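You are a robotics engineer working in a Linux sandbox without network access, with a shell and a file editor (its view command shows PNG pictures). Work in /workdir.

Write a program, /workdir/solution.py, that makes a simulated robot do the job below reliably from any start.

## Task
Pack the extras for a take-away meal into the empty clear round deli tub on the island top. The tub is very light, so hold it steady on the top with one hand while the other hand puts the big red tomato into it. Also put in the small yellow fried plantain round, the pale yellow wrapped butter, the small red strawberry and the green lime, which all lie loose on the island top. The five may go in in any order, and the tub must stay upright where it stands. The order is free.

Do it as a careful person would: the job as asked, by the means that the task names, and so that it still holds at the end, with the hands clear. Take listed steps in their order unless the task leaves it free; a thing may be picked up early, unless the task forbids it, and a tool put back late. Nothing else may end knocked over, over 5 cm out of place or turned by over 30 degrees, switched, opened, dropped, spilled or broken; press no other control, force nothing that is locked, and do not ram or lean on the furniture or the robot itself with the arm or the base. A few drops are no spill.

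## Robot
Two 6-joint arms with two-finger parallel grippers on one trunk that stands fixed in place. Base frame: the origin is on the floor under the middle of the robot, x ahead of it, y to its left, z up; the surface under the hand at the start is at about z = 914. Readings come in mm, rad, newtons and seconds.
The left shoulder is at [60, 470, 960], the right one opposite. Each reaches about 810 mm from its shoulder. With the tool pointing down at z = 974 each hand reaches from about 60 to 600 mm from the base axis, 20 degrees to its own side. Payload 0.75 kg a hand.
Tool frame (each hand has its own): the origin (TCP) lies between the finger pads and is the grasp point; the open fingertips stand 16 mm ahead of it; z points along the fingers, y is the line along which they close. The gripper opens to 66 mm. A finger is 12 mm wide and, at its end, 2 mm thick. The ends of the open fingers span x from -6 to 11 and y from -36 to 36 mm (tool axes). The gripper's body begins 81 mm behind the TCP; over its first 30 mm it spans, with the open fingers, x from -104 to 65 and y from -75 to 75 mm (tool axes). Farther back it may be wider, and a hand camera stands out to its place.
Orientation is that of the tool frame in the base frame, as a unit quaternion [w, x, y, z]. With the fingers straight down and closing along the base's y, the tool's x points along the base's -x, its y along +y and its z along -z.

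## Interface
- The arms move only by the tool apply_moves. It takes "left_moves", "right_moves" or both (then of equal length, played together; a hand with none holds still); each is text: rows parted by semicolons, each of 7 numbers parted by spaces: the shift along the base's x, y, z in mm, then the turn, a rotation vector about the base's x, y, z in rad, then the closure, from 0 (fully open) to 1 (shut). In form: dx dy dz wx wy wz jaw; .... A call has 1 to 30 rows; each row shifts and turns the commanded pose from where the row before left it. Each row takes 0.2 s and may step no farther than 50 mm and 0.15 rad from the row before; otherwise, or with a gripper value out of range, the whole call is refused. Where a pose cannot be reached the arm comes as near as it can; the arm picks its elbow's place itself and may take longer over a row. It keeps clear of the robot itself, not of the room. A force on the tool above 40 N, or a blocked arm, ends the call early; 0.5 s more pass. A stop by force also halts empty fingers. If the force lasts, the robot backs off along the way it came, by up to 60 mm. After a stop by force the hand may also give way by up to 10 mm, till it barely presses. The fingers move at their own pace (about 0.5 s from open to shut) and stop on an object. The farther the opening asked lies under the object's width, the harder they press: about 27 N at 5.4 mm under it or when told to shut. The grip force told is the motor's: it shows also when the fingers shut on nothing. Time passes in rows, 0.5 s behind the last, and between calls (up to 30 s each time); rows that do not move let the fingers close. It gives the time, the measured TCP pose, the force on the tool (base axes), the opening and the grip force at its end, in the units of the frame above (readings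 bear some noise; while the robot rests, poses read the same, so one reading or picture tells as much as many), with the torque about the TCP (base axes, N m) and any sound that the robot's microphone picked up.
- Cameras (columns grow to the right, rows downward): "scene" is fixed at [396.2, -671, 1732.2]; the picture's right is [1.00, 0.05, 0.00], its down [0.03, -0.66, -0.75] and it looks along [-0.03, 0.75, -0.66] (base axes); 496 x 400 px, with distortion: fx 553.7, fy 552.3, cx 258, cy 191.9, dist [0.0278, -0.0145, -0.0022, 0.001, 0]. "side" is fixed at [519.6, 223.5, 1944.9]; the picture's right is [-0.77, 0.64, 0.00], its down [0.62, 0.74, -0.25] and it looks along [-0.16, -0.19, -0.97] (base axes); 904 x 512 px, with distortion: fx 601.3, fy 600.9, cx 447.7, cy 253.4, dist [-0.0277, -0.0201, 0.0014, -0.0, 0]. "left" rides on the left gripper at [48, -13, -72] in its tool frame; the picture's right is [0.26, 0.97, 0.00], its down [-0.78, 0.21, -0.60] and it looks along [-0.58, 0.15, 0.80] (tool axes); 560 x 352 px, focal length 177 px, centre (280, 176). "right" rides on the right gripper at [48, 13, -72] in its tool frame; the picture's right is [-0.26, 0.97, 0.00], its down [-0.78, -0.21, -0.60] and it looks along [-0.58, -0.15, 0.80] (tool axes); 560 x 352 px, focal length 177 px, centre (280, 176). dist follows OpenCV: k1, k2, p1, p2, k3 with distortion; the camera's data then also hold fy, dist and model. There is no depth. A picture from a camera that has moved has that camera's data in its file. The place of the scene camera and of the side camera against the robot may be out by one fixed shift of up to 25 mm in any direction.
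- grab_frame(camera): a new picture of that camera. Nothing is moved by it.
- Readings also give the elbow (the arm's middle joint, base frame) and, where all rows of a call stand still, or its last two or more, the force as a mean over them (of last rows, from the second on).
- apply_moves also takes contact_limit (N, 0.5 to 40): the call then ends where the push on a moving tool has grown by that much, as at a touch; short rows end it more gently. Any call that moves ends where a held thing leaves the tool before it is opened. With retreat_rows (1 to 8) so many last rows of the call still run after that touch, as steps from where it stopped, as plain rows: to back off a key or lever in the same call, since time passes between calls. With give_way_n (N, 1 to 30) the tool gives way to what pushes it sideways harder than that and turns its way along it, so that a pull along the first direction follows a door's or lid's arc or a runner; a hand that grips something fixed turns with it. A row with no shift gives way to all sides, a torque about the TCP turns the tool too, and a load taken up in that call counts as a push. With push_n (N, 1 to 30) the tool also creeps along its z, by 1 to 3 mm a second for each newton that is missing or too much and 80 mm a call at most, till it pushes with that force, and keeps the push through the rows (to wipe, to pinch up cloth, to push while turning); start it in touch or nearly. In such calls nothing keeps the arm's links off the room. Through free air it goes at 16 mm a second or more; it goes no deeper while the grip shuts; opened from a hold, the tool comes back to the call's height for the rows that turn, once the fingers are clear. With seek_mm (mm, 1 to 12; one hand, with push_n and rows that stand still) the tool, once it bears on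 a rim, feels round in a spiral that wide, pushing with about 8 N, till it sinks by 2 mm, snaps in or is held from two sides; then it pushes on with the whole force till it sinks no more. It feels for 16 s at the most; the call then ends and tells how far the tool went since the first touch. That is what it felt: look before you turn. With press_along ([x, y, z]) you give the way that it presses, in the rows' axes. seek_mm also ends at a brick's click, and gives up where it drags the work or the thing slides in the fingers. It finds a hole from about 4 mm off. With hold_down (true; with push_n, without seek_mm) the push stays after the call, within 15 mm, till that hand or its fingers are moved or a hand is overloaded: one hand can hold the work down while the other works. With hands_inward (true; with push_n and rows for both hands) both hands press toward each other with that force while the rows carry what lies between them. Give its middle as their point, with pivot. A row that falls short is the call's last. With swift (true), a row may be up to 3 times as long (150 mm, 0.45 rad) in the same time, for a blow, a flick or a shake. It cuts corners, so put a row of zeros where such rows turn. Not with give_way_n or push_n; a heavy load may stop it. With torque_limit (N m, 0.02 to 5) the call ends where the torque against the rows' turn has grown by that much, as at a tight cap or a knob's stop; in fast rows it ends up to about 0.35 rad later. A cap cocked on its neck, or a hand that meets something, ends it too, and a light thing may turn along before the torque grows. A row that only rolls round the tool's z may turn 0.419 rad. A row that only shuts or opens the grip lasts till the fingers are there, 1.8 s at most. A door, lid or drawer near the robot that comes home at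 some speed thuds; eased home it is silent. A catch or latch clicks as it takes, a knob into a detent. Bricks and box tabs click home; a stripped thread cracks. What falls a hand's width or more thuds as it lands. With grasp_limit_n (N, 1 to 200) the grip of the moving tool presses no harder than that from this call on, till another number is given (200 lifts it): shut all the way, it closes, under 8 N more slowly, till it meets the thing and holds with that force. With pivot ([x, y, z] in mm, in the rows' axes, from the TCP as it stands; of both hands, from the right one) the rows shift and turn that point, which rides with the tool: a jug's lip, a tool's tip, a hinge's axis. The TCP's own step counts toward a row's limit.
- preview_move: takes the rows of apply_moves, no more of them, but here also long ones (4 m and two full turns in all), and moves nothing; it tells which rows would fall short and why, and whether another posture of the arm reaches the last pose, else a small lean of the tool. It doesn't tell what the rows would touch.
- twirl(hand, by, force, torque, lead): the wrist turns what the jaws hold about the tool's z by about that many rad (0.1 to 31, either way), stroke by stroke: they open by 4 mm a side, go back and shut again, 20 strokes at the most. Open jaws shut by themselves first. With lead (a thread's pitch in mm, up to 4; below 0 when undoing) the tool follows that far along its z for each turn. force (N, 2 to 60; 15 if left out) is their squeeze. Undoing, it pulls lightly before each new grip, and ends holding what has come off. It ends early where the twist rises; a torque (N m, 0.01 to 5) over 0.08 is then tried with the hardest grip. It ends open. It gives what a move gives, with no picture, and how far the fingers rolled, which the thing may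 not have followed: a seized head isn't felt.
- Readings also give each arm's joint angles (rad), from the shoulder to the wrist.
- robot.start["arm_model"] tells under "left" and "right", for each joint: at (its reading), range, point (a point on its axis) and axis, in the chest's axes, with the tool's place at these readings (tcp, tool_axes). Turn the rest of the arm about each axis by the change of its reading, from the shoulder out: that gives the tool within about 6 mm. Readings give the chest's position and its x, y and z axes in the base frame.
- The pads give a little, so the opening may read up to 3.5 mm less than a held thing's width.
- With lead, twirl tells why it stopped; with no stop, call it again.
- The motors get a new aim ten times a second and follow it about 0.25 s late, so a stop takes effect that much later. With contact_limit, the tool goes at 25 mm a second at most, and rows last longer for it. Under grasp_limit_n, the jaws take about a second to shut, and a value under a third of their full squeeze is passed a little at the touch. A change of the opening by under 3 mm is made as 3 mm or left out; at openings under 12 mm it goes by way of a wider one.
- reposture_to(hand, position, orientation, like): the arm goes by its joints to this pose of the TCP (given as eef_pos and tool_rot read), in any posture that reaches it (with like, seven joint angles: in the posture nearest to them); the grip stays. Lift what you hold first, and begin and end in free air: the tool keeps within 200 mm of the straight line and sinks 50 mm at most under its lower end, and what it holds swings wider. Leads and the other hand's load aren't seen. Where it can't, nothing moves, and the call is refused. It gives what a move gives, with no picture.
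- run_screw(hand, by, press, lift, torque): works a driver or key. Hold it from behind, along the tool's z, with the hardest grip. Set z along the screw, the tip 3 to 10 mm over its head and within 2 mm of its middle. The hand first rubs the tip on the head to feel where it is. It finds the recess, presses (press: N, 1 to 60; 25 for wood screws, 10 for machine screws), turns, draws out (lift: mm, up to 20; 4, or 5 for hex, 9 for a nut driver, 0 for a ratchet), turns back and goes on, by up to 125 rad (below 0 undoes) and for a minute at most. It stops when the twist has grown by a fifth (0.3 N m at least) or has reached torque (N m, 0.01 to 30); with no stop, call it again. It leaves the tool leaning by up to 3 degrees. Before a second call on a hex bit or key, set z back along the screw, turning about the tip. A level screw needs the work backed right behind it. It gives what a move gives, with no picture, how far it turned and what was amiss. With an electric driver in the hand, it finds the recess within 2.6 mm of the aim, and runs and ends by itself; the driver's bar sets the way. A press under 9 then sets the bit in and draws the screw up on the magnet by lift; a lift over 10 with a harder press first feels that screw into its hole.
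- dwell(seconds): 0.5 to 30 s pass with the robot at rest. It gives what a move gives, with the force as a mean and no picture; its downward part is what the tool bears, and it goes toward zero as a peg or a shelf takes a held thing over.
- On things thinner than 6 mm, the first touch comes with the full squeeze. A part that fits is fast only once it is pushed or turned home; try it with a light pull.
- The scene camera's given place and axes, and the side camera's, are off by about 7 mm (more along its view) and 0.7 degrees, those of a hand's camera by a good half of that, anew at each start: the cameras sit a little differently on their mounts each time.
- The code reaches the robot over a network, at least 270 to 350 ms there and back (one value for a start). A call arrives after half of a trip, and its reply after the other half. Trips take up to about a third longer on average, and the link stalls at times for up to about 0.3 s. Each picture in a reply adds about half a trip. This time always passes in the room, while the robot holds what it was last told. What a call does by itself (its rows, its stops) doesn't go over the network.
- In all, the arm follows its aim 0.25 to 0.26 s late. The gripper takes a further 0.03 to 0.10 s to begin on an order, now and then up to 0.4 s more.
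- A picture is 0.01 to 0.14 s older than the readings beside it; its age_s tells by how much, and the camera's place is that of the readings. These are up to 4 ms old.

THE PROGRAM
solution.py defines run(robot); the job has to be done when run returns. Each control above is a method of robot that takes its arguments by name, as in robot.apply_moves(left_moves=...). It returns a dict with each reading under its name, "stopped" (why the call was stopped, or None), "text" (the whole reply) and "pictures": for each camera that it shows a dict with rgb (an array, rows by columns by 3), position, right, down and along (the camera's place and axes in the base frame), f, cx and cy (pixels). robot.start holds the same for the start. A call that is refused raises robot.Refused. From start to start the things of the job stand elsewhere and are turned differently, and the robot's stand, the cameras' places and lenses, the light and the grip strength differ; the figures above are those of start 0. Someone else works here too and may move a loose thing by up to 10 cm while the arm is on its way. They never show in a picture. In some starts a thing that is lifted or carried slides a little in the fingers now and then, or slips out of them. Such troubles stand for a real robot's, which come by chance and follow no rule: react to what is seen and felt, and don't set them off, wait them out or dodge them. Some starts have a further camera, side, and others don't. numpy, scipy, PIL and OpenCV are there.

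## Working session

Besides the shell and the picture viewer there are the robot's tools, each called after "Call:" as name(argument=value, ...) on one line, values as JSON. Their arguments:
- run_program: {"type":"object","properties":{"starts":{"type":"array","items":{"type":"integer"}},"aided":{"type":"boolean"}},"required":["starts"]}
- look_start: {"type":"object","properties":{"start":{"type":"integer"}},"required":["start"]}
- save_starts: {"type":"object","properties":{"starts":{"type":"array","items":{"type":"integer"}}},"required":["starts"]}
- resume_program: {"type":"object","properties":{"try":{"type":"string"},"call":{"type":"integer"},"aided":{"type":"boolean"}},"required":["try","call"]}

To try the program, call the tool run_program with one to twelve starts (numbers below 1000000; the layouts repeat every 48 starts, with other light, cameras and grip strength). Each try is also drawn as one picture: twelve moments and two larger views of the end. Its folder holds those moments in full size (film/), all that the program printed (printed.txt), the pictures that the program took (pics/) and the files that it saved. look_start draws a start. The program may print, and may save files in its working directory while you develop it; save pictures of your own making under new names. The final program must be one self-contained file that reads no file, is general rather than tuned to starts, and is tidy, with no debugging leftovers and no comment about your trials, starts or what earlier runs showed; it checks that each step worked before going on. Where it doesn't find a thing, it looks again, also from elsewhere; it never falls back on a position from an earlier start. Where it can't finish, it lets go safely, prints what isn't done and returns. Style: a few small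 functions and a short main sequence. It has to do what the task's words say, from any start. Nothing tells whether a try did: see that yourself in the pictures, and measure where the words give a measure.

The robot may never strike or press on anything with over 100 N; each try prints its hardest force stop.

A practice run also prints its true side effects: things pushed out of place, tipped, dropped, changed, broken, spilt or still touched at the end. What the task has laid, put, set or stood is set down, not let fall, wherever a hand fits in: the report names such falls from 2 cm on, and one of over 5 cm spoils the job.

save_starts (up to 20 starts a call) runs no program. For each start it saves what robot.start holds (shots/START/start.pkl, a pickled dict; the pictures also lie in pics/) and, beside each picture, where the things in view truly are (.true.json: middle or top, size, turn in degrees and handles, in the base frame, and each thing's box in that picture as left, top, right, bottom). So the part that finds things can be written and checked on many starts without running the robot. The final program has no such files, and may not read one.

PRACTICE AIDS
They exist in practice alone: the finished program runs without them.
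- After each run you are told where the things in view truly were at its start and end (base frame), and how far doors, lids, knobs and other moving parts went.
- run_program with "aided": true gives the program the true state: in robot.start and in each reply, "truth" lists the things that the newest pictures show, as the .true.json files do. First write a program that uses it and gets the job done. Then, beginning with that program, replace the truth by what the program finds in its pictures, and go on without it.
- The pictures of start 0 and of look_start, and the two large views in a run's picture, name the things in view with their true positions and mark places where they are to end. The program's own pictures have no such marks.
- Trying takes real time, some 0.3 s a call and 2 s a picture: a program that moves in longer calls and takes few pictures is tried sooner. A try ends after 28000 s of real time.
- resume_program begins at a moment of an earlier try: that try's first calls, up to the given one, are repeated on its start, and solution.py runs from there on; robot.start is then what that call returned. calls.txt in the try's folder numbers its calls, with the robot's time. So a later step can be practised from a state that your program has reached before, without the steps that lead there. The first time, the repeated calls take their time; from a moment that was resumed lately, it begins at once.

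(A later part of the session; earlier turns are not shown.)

View /tmp/m1.png

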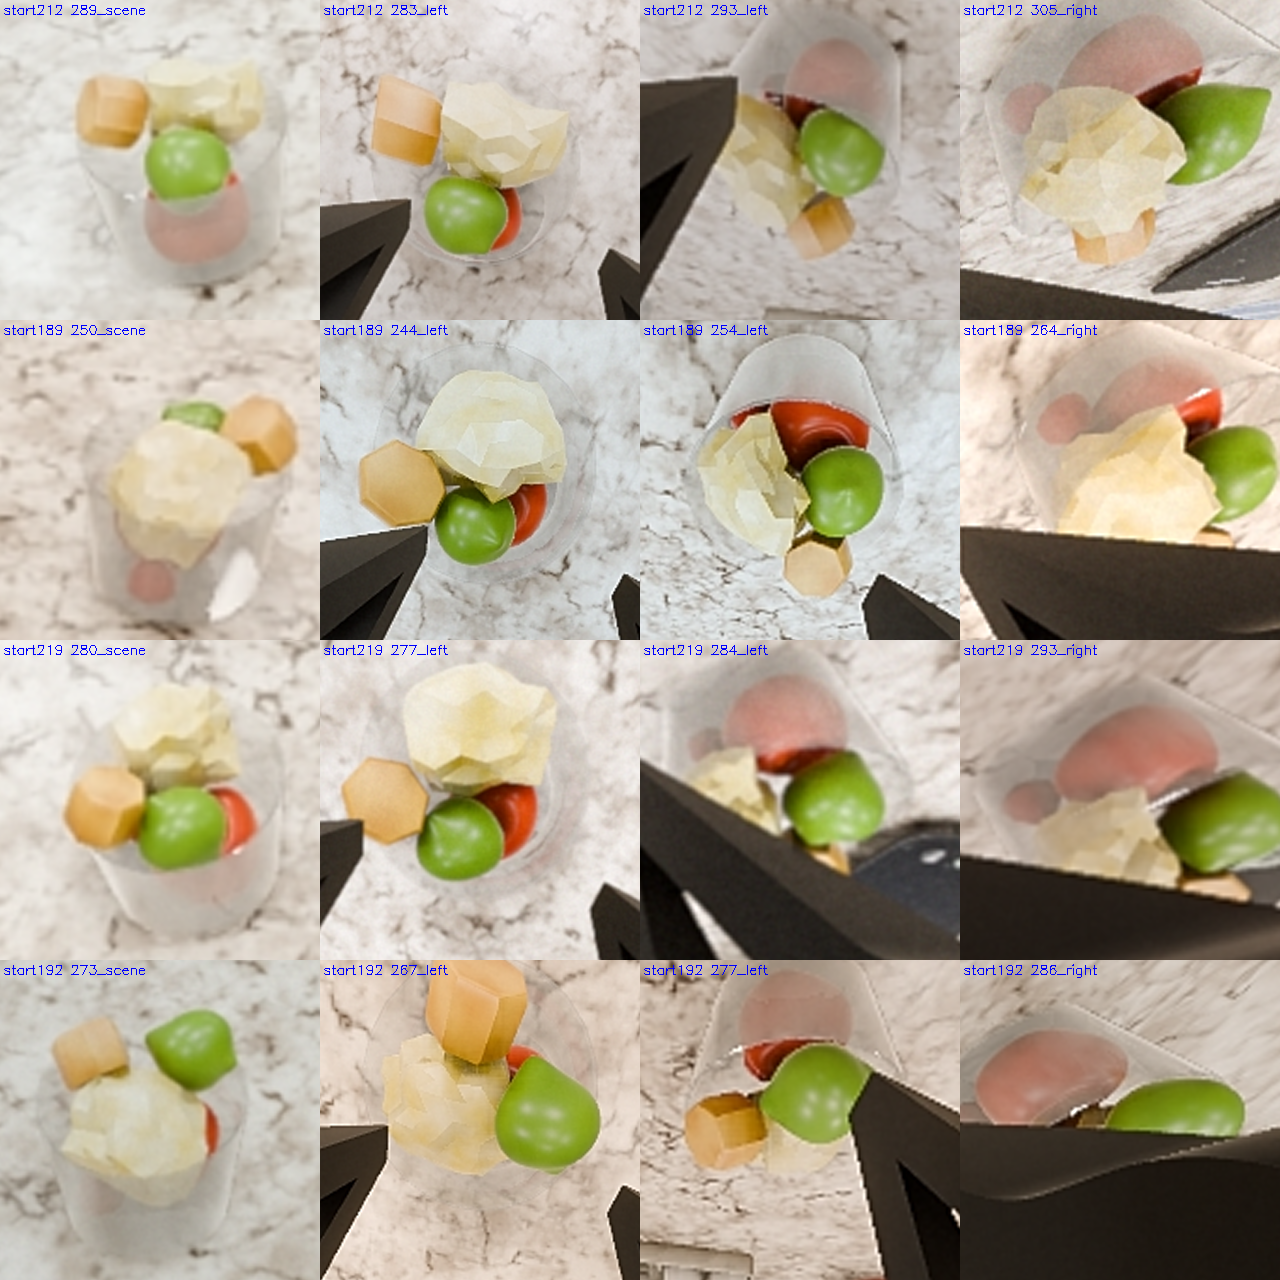

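```bash
cd /workdir/dev; wc -l core.py find.py plan.py job.py; cat plan.py
```

```text
  462 core.py
  151 find.py
  219 plan.py
  317 job.py
 1149 total


# ---------------------------------------------------------------- planning

BODY = np.array([[[-30, -75, -98], [30, 75, -68]], [[-30, -30, -240], [30, 30, -98]],
                 [[-104, -30, -131], [-30, 30, -90]], [[30, -35, -88], [65, 35, -62]]])   # boxes in tool axes
FINGER = np.array([[[-9, 0, 1], [11, 9, 16]], [[-16, 0, -18], [16, 17, 1]], [[-27, 0, -68], [28, 25, -18]]])
TIPS = np.array([[x, y, 16] for x in (-4, 7) for y in (-35, 35)])


def edges(box):
    lines = [np.linspace(low, high, 2 + (high - low) // 8) for low, high in box.T]
    points = np.stack(np.meshgrid(*lines), -1).reshape(-1, 3)
    return points[((points == box[0]) | (points == box[1])).sum(1) > 1]


def hand_points(width):
    """Points along the edges of the hand at this opening, in tool axes."""
    back = np.arange(0, 85, 4)
    fingers = [np.c_[x, side * (width / 2 + y), 16 - back] for side in (-1, 1) for y in (0 * back, 2 + 0.45 * back)
               for x in (np.maximum(-4 - 0.35 * back, -27), 0 * back, np.minimum(7 + 0.34 * back, 28))]
    return np.vstack(fingers + [edges(box) for box in BODY])


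def skin(food, frame):
    """Points all over a food that lies at this frame."""
    up = np.linspace(-1, 1, 160)
    around, girth = 2.4 * np.arange(160), np.sqrt(1 - up ** 2)
    heights = np.clip(up + food.flat * (up - 0.65), -1, 1.2)
    return placed(frame, np.c_[girth * np.cos(around), girth * np.sin(around), heights] * food.half)


def relief(tub, foods):
    """For each map cell, the height of what stands there."""
    x, y = np.ogrid[MAP_X:MAP_X + MAP_ROWS, MAP_Y:MAP_Y + MAP_COLS]
    radii = [FOOT_RADIUS - WALL, RIM_RADIUS - WALL, RIM_RADIUS + 2, RIM_RADIUS + 2.1]
    heights = np.interp(np.hypot(x - tub[0], y - tub[1]), radii, [FLOOR, RIM, RIM, TOP])
    for food in foods:
        form = food.frame[:3, :3] / food.half ** 2 @ food.frame[:3, :3].T
        dx, dy = x - food.frame[0, 3], y - food.frame[1, 3]
        slant = form[2, 0] * dx + form[2, 1] * dy
        bulge = slant ** 2 - form[2, 2] * (form[0, 0] * dx ** 2 + 2 * form[0, 1] * dx * dy + form[1, 1] * dy ** 2 - 1)
        heights = np.maximum(heights, (bulge > 0) * (food.frame[2, 3] + (np.sqrt(np.abs(bulge)) - slant) / form[2, 2]))
    return np.float32(heights)


def widened(heights, margin):
    """The relief with everything grown sideways by the margin."""
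    return cv2.dilate(heights, cv2.getStructuringElement(cv2.MORPH_ELLIPSE, (2 * margin + 1, 2 * margin + 1)))


def sunk(frames, points, heights):
    """For each pose, how deep the points that ride with it lie under the relief."""
    x, y, z = np.moveaxis(placed(frames, points), -1, 0)
    cells = np.int32(x - MAP_X + 0.5).clip(0, MAP_ROWS - 1), np.int32(y - MAP_Y + 0.5).clip(0, MAP_COLS - 1)
    return (heights[cells] - z).max(-1)


def crowding(frames, points, holds, width):
    """How deep the points at these poses, or on their way down to them, reach into the room of the holding hand."""
    finger = FINGER + [0, width / 2, 0] + [[-3], [3]]
    boxes = np.vstack([BODY + [[-14], [14]], finger, finger[:, ::-1] * [1, -1, 1]])
    stages = [placed(np.float32(np.linalg.inv(holds) @ raised(frames, height)), np.float32(points[start::3]))
              for start, height in enumerate((0, 25, 60))]
    seen = np.concatenate(stages, axis=1).T.copy()
    return sum(np.minimum(seen - low, high - seen).min(0).max(0).clip(0)
               for low, high in np.float32(boxes)[..., None, None])


def awkwardness(arm, frames, rise):
    """The cost of poses from which the hand has to rise so far."""
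    yaw = np.abs(yaw_of(frames))
    return (5 * (arm.strain(frames) + arm.strain(raised(frames, rise))) + 200 * np.maximum(yaw - 2.7, 0)
            + 0.7 * yaw + 12 * (1 + frames[:, 2, 2]))


def near(frame, low, high):
    """Bounds narrowed to about the lean and yaw of a pose, if one is given."""
    if frame is None:
        return low, high
    angles = tool_angles(frame[:3, :3])
    return np.r_[angles - [0.1, 0.1, 0.3], low[3:]], np.r_[angles + [0.1, 0.1, 0.3], high[3:]]


def plan_grasp(arm, food, heights, like=None):
    """A pose with the food just behind the fingertips, and its cost. An oblong food is taken aslant, to be upended."""
    points, heights = hand_points(66), widened(heights, 7)
    belly = raised(food.frame, -food.oblong * 0.2 * food.half[2] * abs(food.frame[2, 2]))[:3, 3]

    def frames(values):
        axes = tool_axes(values)
        tool = pose(belly - axes @ food.in_hand, axes)
        return raised(tool, np.maximum(TOP + 5 - placed(tool, TIPS)[..., 2].min(-1), 0))

    def cost(values):
        tool = frames(values)
        width = 2 * np.linalg.norm(tool[:, :3, 1] @ food.frame[:3, :3] * food.half, axis=1)
        slant = np.minimum(np.abs(tool[:, :3, 2] @ food.frame[:3, 1]), 0.72)
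        return (awkwardness(arm, tool, 25) + 5 * np.maximum(sunk(tool, points, heights), 0)
                + 30 * np.abs(tool[:, 2, 1]) + food.oblong * (2 * (width - 2 * food.half[0]) - 20 * slant))

    values, least = search(cost, *near(like, [-0.3, -1, -2.7], [1, 1, 2.7]))
    return frames(values), least


class Lowering:
    """Rates the ways of lowering a held food into the tub: it is to come to lie low, and by the wall."""

    LOW, HIGH = [-0.6, -1, -2.7, -1, -1], [1, 1, 2.7, 1, 1]   # leans, yaw and the place in the tub

    def __init__(self, arm, food, grip, tub, heights):
        self.arm, self.food, self.grip, self.tub = arm, food, grip, tub
        self.load, self.hand = skin(food, grip), hand_points(2 * np.linalg.norm(grip[1, :3] * food.half) + 5)
        self.heights, self.wide = heights, widened(heights, 2)

    def frames(self, values):
        """Poses as low as they go, and the gaps that are then left under the food."""
        axes = tool_axes(values[:, :3])
        place = values[:, 3:5] / np.maximum(np.hypot(*values.T[3:5]), 1)[:, None] * (RIM_RADIUS - 2 - self.food.half[0])
        tool = pose(np.c_[self.tub + place, np.zeros(len(values))] - axes @ self.grip[:3, 3], axes)
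        resting = sunk(tool, self.load, self.heights)
        height = np.maximum(resting + 2, sunk(tool, self.hand, self.wide) + 1)
        return raised(tool, height), height - resting

    def cost(self, values, hold=None):
        tool, gap = self.frames(values)
        lies, out = tool @ self.grip, np.hypot(*values.T[3:5])
        cost = lies[:, 2, 3] - FLOOR - self.food.snug * gap + 2 * np.maximum(gap - 35, 0)
        cost += 22 * np.abs(out - 0.95) + awkwardness(self.arm, tool, 25)
        if self.food.oblong:
            facing = np.abs((lies[:, :2, 0] * values[:, 3:5]).sum(1)) / (out + 1e-6)
            cost += 30 * np.linalg.norm(lies[:, :2, 1], axis=1) + 50 * (1 - facing)
        if hold:
            cost += 5 * crowding(tool, np.vstack([self.hand, self.load]), *hold)
        return cost

    def best(self, hold=None, like=None):
        """The pose at which to let go, the gap under the food, and the cost."""
        values, least = search(lambda values: self.cost(values, hold), *near(like, self.LOW, self.HIGH))
        tool, gap = self.frames(values[None])
        return tool[0], gap[0], least


def pinches(tub, values):
    """Poses that pinch the tub's wall, by bearing, lean along the wall, and side of the camera."""
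    bearing, lean, flip = values.T
    outward = np.c_[np.cos(bearing), np.sin(bearing), 0 * bearing]
    along, up = np.cross(UP, outward), 0.996 * UP + 0.09 * outward
    ahead = np.sin(lean)[:, None] * along - np.cos(lean)[:, None] * up
    closing = np.cross(along, up) * np.where(flip > 0, -1, 1)[:, None] * np.where(lean > 0, -1, 1)[:, None]
    depth, lead = 3 + 7 * np.cos(lean) ** 2, 15.5 * np.sin(lean)
    tip = np.r_[tub, RIM] + (RIM_RADIUS - 1.5) * outward - depth[:, None] * up + lead[:, None] * along
    return pose(tip - 16 * ahead, np.stack([np.cross(closing, ahead), closing, ahead], -1))


def presses(tub, values):
    """Poses that lay the open fingers on the rim, by bearing and lean."""
    bearing, lean = values.T
    axes = tool_axes(np.c_[lean * np.cos(bearing), lean * np.sin(bearing), bearing])
    touch = np.r_[tub, RIM] - 41 * np.c_[np.cos(bearing), np.sin(bearing), 0 * bearing]
    return pose(touch - axes @ [10, 0, 5], axes)


def plan_hold(holder, lowering):
    """A hold on the tub that leaves the other hand room: its pose and opening, and the cost of both hands."""
    body, heights, plans = np.vstack([edges(box) for box in BODY]), widened(lowering.heights, 6), []
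    for poses, width, low, high, extra in ((pinches, 4, [-np.pi, -1.1, -1], [np.pi, 1.1, 0.5], 0),
                                           (presses, 66, [-1.6, 1.15], [1.6, 1.35], 25)):
        def cost(values):
            holds = poses(lowering.tub, values[:, 5:])
            return (lowering.cost(values, (holds, width)) + 5 * np.maximum(sunk(holds, body, heights) + 4, 0)
                    + 5 * holder.strain(holds) + 200 * np.maximum(np.abs(yaw_of(holds)) - 2.7, 0))

        values, least = search(cost, lowering.LOW + low, lowering.HIGH + high)
        plans.append(((poses(lowering.tub, values[None, 5:])[0], width), least + extra))
    return min(plans, key=lambda plan: plan[1])


def plan_press(arm, point, heights):
    """A pose with the nearly shut fingertips at a point, clear of all that is around it."""
    points, heights = hand_points(12), widened(heights, 3)

    def frames(values):
        axes = tool_axes(values)
        return pose(point - 16 * axes[..., 2], axes)

    return frames(search(lambda values: awkwardness(arm, frames(values), 45)
                         + 2 * np.maximum(sunk(frames(values), points, heights), 0), [-0.3, -1, -2], [1, 1, 2])[0])


def plan_look(arm, point):
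    """A pose from which the hand's camera looks down on a point as steeply as the arm allows."""
    sight = np.array([-50, 0, 170])

    def frames(values):
        axes = tool_axes(values)
        return pose(point - axes @ (arm.mount[:3, 3] + sight), axes)

    return frames(search(lambda values: awkwardness(arm, frames(values), 20) + 0.15 * (tool_axes(values) @ sight)[:, 2],
                         [-0.3, -1, -2], [1, 1, 2])[0])


def plan_handover(arm, partner, heights, bare):
    """A pose that sets the held food down as it lay before, on free top where the other hand reaches it."""
    axes = arm.load.frame[:3, :3] @ arm.grip[:3, :3].T
    room = cv2.distanceTransform(np.uint8((bare > 0) & (heights <= TOP)), cv2.DIST_L2, 5)
    points, load, heights = hand_points(66), skin(arm.load, arm.grip), np.maximum(widened(heights, 10), TOP)

    def frames(values):
        tool = pose(np.c_[values[:, :2], 0 * values[:, 0]], turn(values[:, 2:] * UP) @ axes)
        return raised(tool, TOP + 2 - placed(tool, load)[..., 2].min(1))

    def cost(values):
        tool = frames(values)
        return (awkwardness(arm, tool, 25) + 5 * np.maximum(sunk(tool, points, heights), 0)
                + 0.5 * np.maximum(70 - room[tuple(np.int32(values[:, :2] - [MAP_X, MAP_Y]).T)], 0)
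                + 0.15 * np.maximum(np.linalg.norm(values[:, :2] - partner.shoulder[:2], axis=1) - 560, 0))

    return frames(search(cost, [280, -250, -1.5], [600, 250, 1.5])[0][None])[0]
```

```bash
cd /workdir/dev; cat job.py
```

```text
# ---------------------------------------------------------------- the job

class Job:
    """What is known of the top, and the steps of packing."""

    def __init__(self, robot):
        self.robot = robot
        self.arms = [Arm(robot, "left"), Arm(robot, "right")]
        self.foods = menu()
        self.tub = self.top = self.scene_pose = None
        self.holder = None   # the arm that is at the tub to steady it

    def other(self, arm):
        return self.arms[arm is self.arms[0]]

    def heights(self, without=None):
        """The relief of the tub and of the foods that are not in a hand."""
        loads = [without] + [arm.load for arm in self.arms]
        return relief(self.tub, [food for food in self.foods if food.frame is not None and food not in loads])

    # looking

    def scene(self):
        view = View(self.robot.grab_frame(camera="scene")["pictures"]["scene"])
        view.pose = view.pose if self.scene_pose is None else self.scene_pose
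        return view

    def look(self, arm):
        """Take a picture with a hand's camera, and learn from it where the hand is."""
        view = arm.snap()
        if self.top.place(view, 50):
            arm.trust(view)
        return view

    def tour(self, top, shift):
        """Pictures from above the top by both hands, each with its matches and its place as read."""
        shots = []
        for arm in self.arms:
            for x, y, z, lean in TOUR:
                axes = tool_axes([lean, -0.1 * arm.outward, -0.2 * arm.outward])
                arm.move(pose([x + shift, (y - shift) * arm.outward, z], axes))
                view = arm.snap()
                matches = top.place(view)
                if matches:
                    arm.trust(view)
                    shots.append((view, matches, (arm.read @ arm.mount)[:3, 3]))
            self.park(arm)
        if len(shots) < 2:
            raise Setback("the cameras do not show the island top")
        return zip(*shots)

    def survey(self, shift):
        """Map the top, from places shifted by so many mm, and find the tub and the foods."""
        scene, rough, first = self.scene(), TopMap(), self.top is None
        rough.add(scene)
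        views, matches, places = self.tour(rough, shift)
        adjust(scene, views, matches, places)
        self.scene_pose, self.top, views = scene.pose, TopMap(), [scene, *views]
        for view in views:
            self.top.add(view)
        self.top.bare = rough.bare
        for arm in self.arms:
            arm.error[:3, 3] = 0
        self.find_tub(views, 130)
        for food in self.foods:
            if (not food.packed or food.strayed(views, self.tub)) and food.find(views, self.tub) and first:
                food.note_lookalikes(views, self.tub)

    def find_tub(self, views, far=25):
        """Find the tub no farther than this from where it was; gives how far it has moved."""
        evidence = sum(tub_evidence(view, self.top) for view in views)
        if self.tub is None:
            evidence *= cv2.blur(np.float32(self.top.bare), (121, 121))
        else:
            x, y = np.ogrid[MAP_X:MAP_X + MAP_ROWS, MAP_Y:MAP_Y + MAP_COLS]
            away = np.hypot(x - self.tub[0], y - self.tub[1])
            if evidence[away < 115].max() > evidence[away < far].max() + 2.5:
                raise Setback("the tub is not where it was")
            evidence = evidence - np.interp(away, [0, 4, 12, far, far + 5], [0, 1, 3, 3, 50]) * np.sqrt(len(views))
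        found = np.unravel_index(evidence.argmax(), evidence.shape) + np.array([MAP_X, MAP_Y], float)
        shift, self.tub = found - (found if self.tub is None else self.tub), found
        for food in self.foods:
            if food.packed:
                food.frame[:2, 3] += shift
        return np.linalg.norm(shift)

    def follow(self, food, views):
        """Find a loose food again; gives how far it has moved."""
        before = food.frame
        if not food.find(views, self.tub) or food.packed:
            raise Setback(f"the {food.name} is not where it was")
        return apart(food.frame, before)

    # moving

    def clear(self, arm, frames):
        """The height of the TCP from which the open hand and its load clear all things at these poses."""
        points = np.vstack([hand_points(66)] + ([skin(arm.load, arm.grip) + [0, 0, 15]] if arm.load else []))
        return (frames[..., 2, 3] + sunk(frames, points, np.maximum(widened(self.heights(), 15), TALLEST))).max() + 12

    def travel(self, arm, target):
        """Go clear of all things to this pose, or to above it."""
        level = self.clear(arm, np.array([arm.pose, *arm.path(target, 15)]))
        arm.rise(level - arm.pose[2, 3])
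        arm.move(raised(target, max(level - target[2, 3], 0)))

    def park(self, arm):
        place = pose([290, 420 * arm.outward, 1130], tool_axes([0.3, 0, 0]))
        if np.linalg.norm(arm.pose[:3, 3] - place[:3, 3]) > 25:
            arm.rise(1080 - arm.pose[2, 3])
            arm.move(place, 45)

    def let_go(self, arm, gap=6):
        """Open a little, rise and open fully. Fingers that jam against the tub's wall first go higher."""
        width = min(arm.width + gap, 66)
        for _ in range(3):
            arm.open_to(width)
            if arm.width > width - 1.5:
                break
            arm.open_to(0)
            arm.rise(8, pace=4, fine=True)
        in_empty_tub = over_tub(arm.pose, self.tub) and not any(food.packed for food in self.foods)
        if in_empty_tub or arm.width < width - 0.4:
            arm.open_to(arm.width - 3)   # fingers that touch the wall from within would lift the light tub
        if arm.load:
            arm.load.frame, arm.load = arm.pose @ arm.grip, None
        arm.rise(25, pace=10, fine=True)
        arm.rise(self.clear(arm, arm.pose) - arm.pose[2, 3])
        arm.open_to(66)

    # steps

    def pick(self, arm, food):
        """Come above a loose food, look where it lies now, grip it and lift it."""
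        self.park(self.other(arm))
        for _ in range(4):
            grasp, cost = plan_grasp(arm, food, self.heights(food))
            if cost > HOPELESS:
                raise Setback(f"the {food.name} is out of reach")
            self.travel(arm, raised(grasp, 60))
            if self.follow(food, [self.look(arm), self.scene()]) < 12:
                break
        else:
            raise Setback(f"the {food.name} does not lie still")
        grasp, _ = plan_grasp(arm, food, self.heights(food), grasp)
        arm.hover(grasp, max(food.half[2] + 15 - food.in_hand[2], 25))
        if food.agreement(food.frame, [arm.snap()]) < 0.45:
            raise Setback(f"the {food.name} is not between the fingers")
        if arm.lower(grasp) > 2 + 4 * food.tries:
            raise Setback(f"the fingers do not get round the {food.name}")
        arm.force = food.force
        arm.open_to(0)
        arm.load, arm.grip = food, np.linalg.inv(arm.pose) @ food.frame
        arm.grip[1, 3] = 0
        self.check_grip(arm)
        arm.rise(25, pace=12, fine=True)
        self.check_grip(arm)

    @staticmethod
    def holds(arm):
        return arm.load is not None and 0.6 < arm.width / (2 * arm.load.half[0]) < 1.35

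    def check_grip(self, arm):
        if not self.holds(arm):
            raise Setback(f"the {arm.load.name} is not in the hand")

    def set_down(self, arm):
        """Set the held food down on free top between the arms."""
        place = plan_handover(arm, self.other(arm), self.heights(), self.top.bare)
        self.travel(arm, place)
        self.look(arm)
        self.check_grip(arm)
        arm.hover(place)
        arm.lower(place)
        self.let_go(arm)

    def lowering(self, arm, food):
        """The ways of lowering a food with this hand, as it is held or as it would be."""
        grip = arm.grip if arm.load else pose(food.in_hand, tool_axes([0.8 * food.oblong, 0, np.pi / 2]))
        return Lowering(arm, food, grip, self.tub, self.heights(food))

    def hold_tub(self, holder, arm):
        """Take hold of the tub, out of the other hand's way; gives the hold, or None if it is out of reach."""
        aside = np.r_[self.tub + [-80, 230 * arm.outward], 1000]
        self.travel(arm, pose(aside, tool_axes([0.15, -0.15 * arm.outward, 0])))
        self.check_grip(arm)
        for _ in range(3):
            before, (hold, width), cost = self.tub, *plan_hold(holder, self.lowering(arm, arm.load))
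            if cost > HOPELESS + 150:
                print("Not done: the other hand does not reach the tub to steady it.")
                return None
            self.holder = holder
            holder.open_to(max(width, 30))
            self.travel(holder, raised(hold, 45))
            if self.find_tub([self.look(holder), self.scene()]) < 10:
                break
        hold[:2, 3] += self.tub - before
        holder.hover(hold)
        if width < 66:
            holder.lower(hold)
            holder.force = 5
            holder.open_to(0)
        else:
            holder.lower(raised(hold, 5))
            holder.send([np.zeros(6)] * 10, push_n=2, press_along=[0, 0, -1], hold_down=True)
        if abs(holder.pose[2, 3] - hold[2, 3]) > 14 or width < 66 and not 1.5 < holder.width < 12:
            raise Setback("the fingers missed the tub")
        return holder.pose, width

    def release_tub(self):
        if self.holder:
            self.park(self.other(self.holder))
            self.let_go(self.holder, 18)
            self.holder = None

    def put_in(self, arm, hold=None):
        """Lower the held food into the tub, clear of the hand that holds the tub if one does, and let go."""
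        food = arm.load
        for _ in range(3):
            release, _, _ = self.lowering(arm, food).best(hold)
            self.travel(arm, release)
            view = self.look(arm)
            if hold or self.find_tub([view, self.scene()]) < 10:
                break
        self.check_grip(arm)
        release, gap, _ = self.lowering(arm, food).best(hold, release)
        arm.hover(release)
        arm.lower(release)
        self.check_grip(arm)
        self.let_go(arm)
        food.frame, food.packed = raised(food.frame, -gap), True

    def check_packed(self, arm, food):
        """Look into the tub: the food has to be there, and what lies on top may have shifted."""
        self.travel(arm, plan_look(arm, np.r_[self.tub, RIM]))
        views = [self.look(arm), self.scene()]
        self.find_tub(views)
        for upper in self.foods:
            if upper is not food and upper.packed and upper.frame[2, 3] > RIM - 22:
                upper.find(views, self.tub)
        if not (food.find(views, self.tub) and food.packed):
            raise Setback(f"the {food.name} is not seen in the tub")

    def tuck_in(self, arm, food):
        """Press a food that is wedged above the rim gently down, so that its neighbours make room."""
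        depth = food.frame[2, 3] - RIM + 12
        press = plan_press(arm, food.frame[:3, 3] + (food.half.mean() - depth) * UP, self.heights(food))
        self.travel(arm, press)
        self.look(arm)
        arm.open_to(12)
        arm.hover(press, depth + 15)
        arm.lower(press, 8)
        self.let_go(arm, 0)
        self.check_packed(arm, food)

    def pack(self, food):
        """Put one food in, with the hand that gets it lowest; the other hand brings it over if need be."""
        food.tries += 1
        if food.frame is None:
            raise Setback(f"the {food.name} is not in sight")
        costs = {arm: plan_grasp(arm, food, self.heights(food))[1] for arm in self.arms}
        reaches = {arm: costs[arm] < min(costs.values()) + 8 for arm in self.arms}
        arm = min(self.arms, key=lambda arm: self.lowering(arm, food).best()[2] + 8 * (not reaches[arm]))
        partner = self.other(arm)
        if not reaches[arm]:
            self.pick(partner, food)
            self.set_down(partner)
        self.pick(arm, food)
        hold = self.hold_tub(partner, arm) if food.name == "tomato" else None
        self.put_in(arm, hold)
        self.release_tub()
        self.check_packed(partner if hold else arm, food)
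        if food.frame[2, 3] > RIM - 2 and not food.oblong:
            self.tuck_in(arm, food)

    def free_hands(self):
        """Let go of the tub, set down what is held, and bring both hands clear."""
        for arm in self.arms:
            if self.holds(arm):
                arm.rise(self.clear(arm, arm.pose) - arm.pose[2, 3])
            elif arm is not self.holder and (arm.jaw or arm.pose[2, 3] < 1080):
                self.let_go(arm, 6 if arm.width > 12 else 20)
        self.release_tub()
        for arm in sorted(self.arms, key=self.holds):
            if arm.load:
                self.set_down(arm)
            self.park(arm)

    def waiting(self):
        """The foods that are still to be packed; one that gives trouble waits for the others."""
        foods = [food for food in self.foods if not food.packed and food.tries < 6]
        return sorted(foods, key=lambda food: food.tries // 3)


def attempt(step, *arguments):
    """Whether the step worked."""
    try:
        step(*arguments)
        return True
    except Setback as setback:
        print("Setback:", setback)
        return False


def run(robot):
    job = Job(robot)
    for shift in [0, 20, -20, 40] * 4:
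        if attempt(job.survey, shift):
            if not job.waiting():
                break
            all(attempt(job.pack, food) for food in job.waiting())
        any(attempt(job.free_hands) for _ in range(3))
    for food in job.foods:
        if not food.packed:
            print(f"Not done: the {food.name} is not in the tub.")
```

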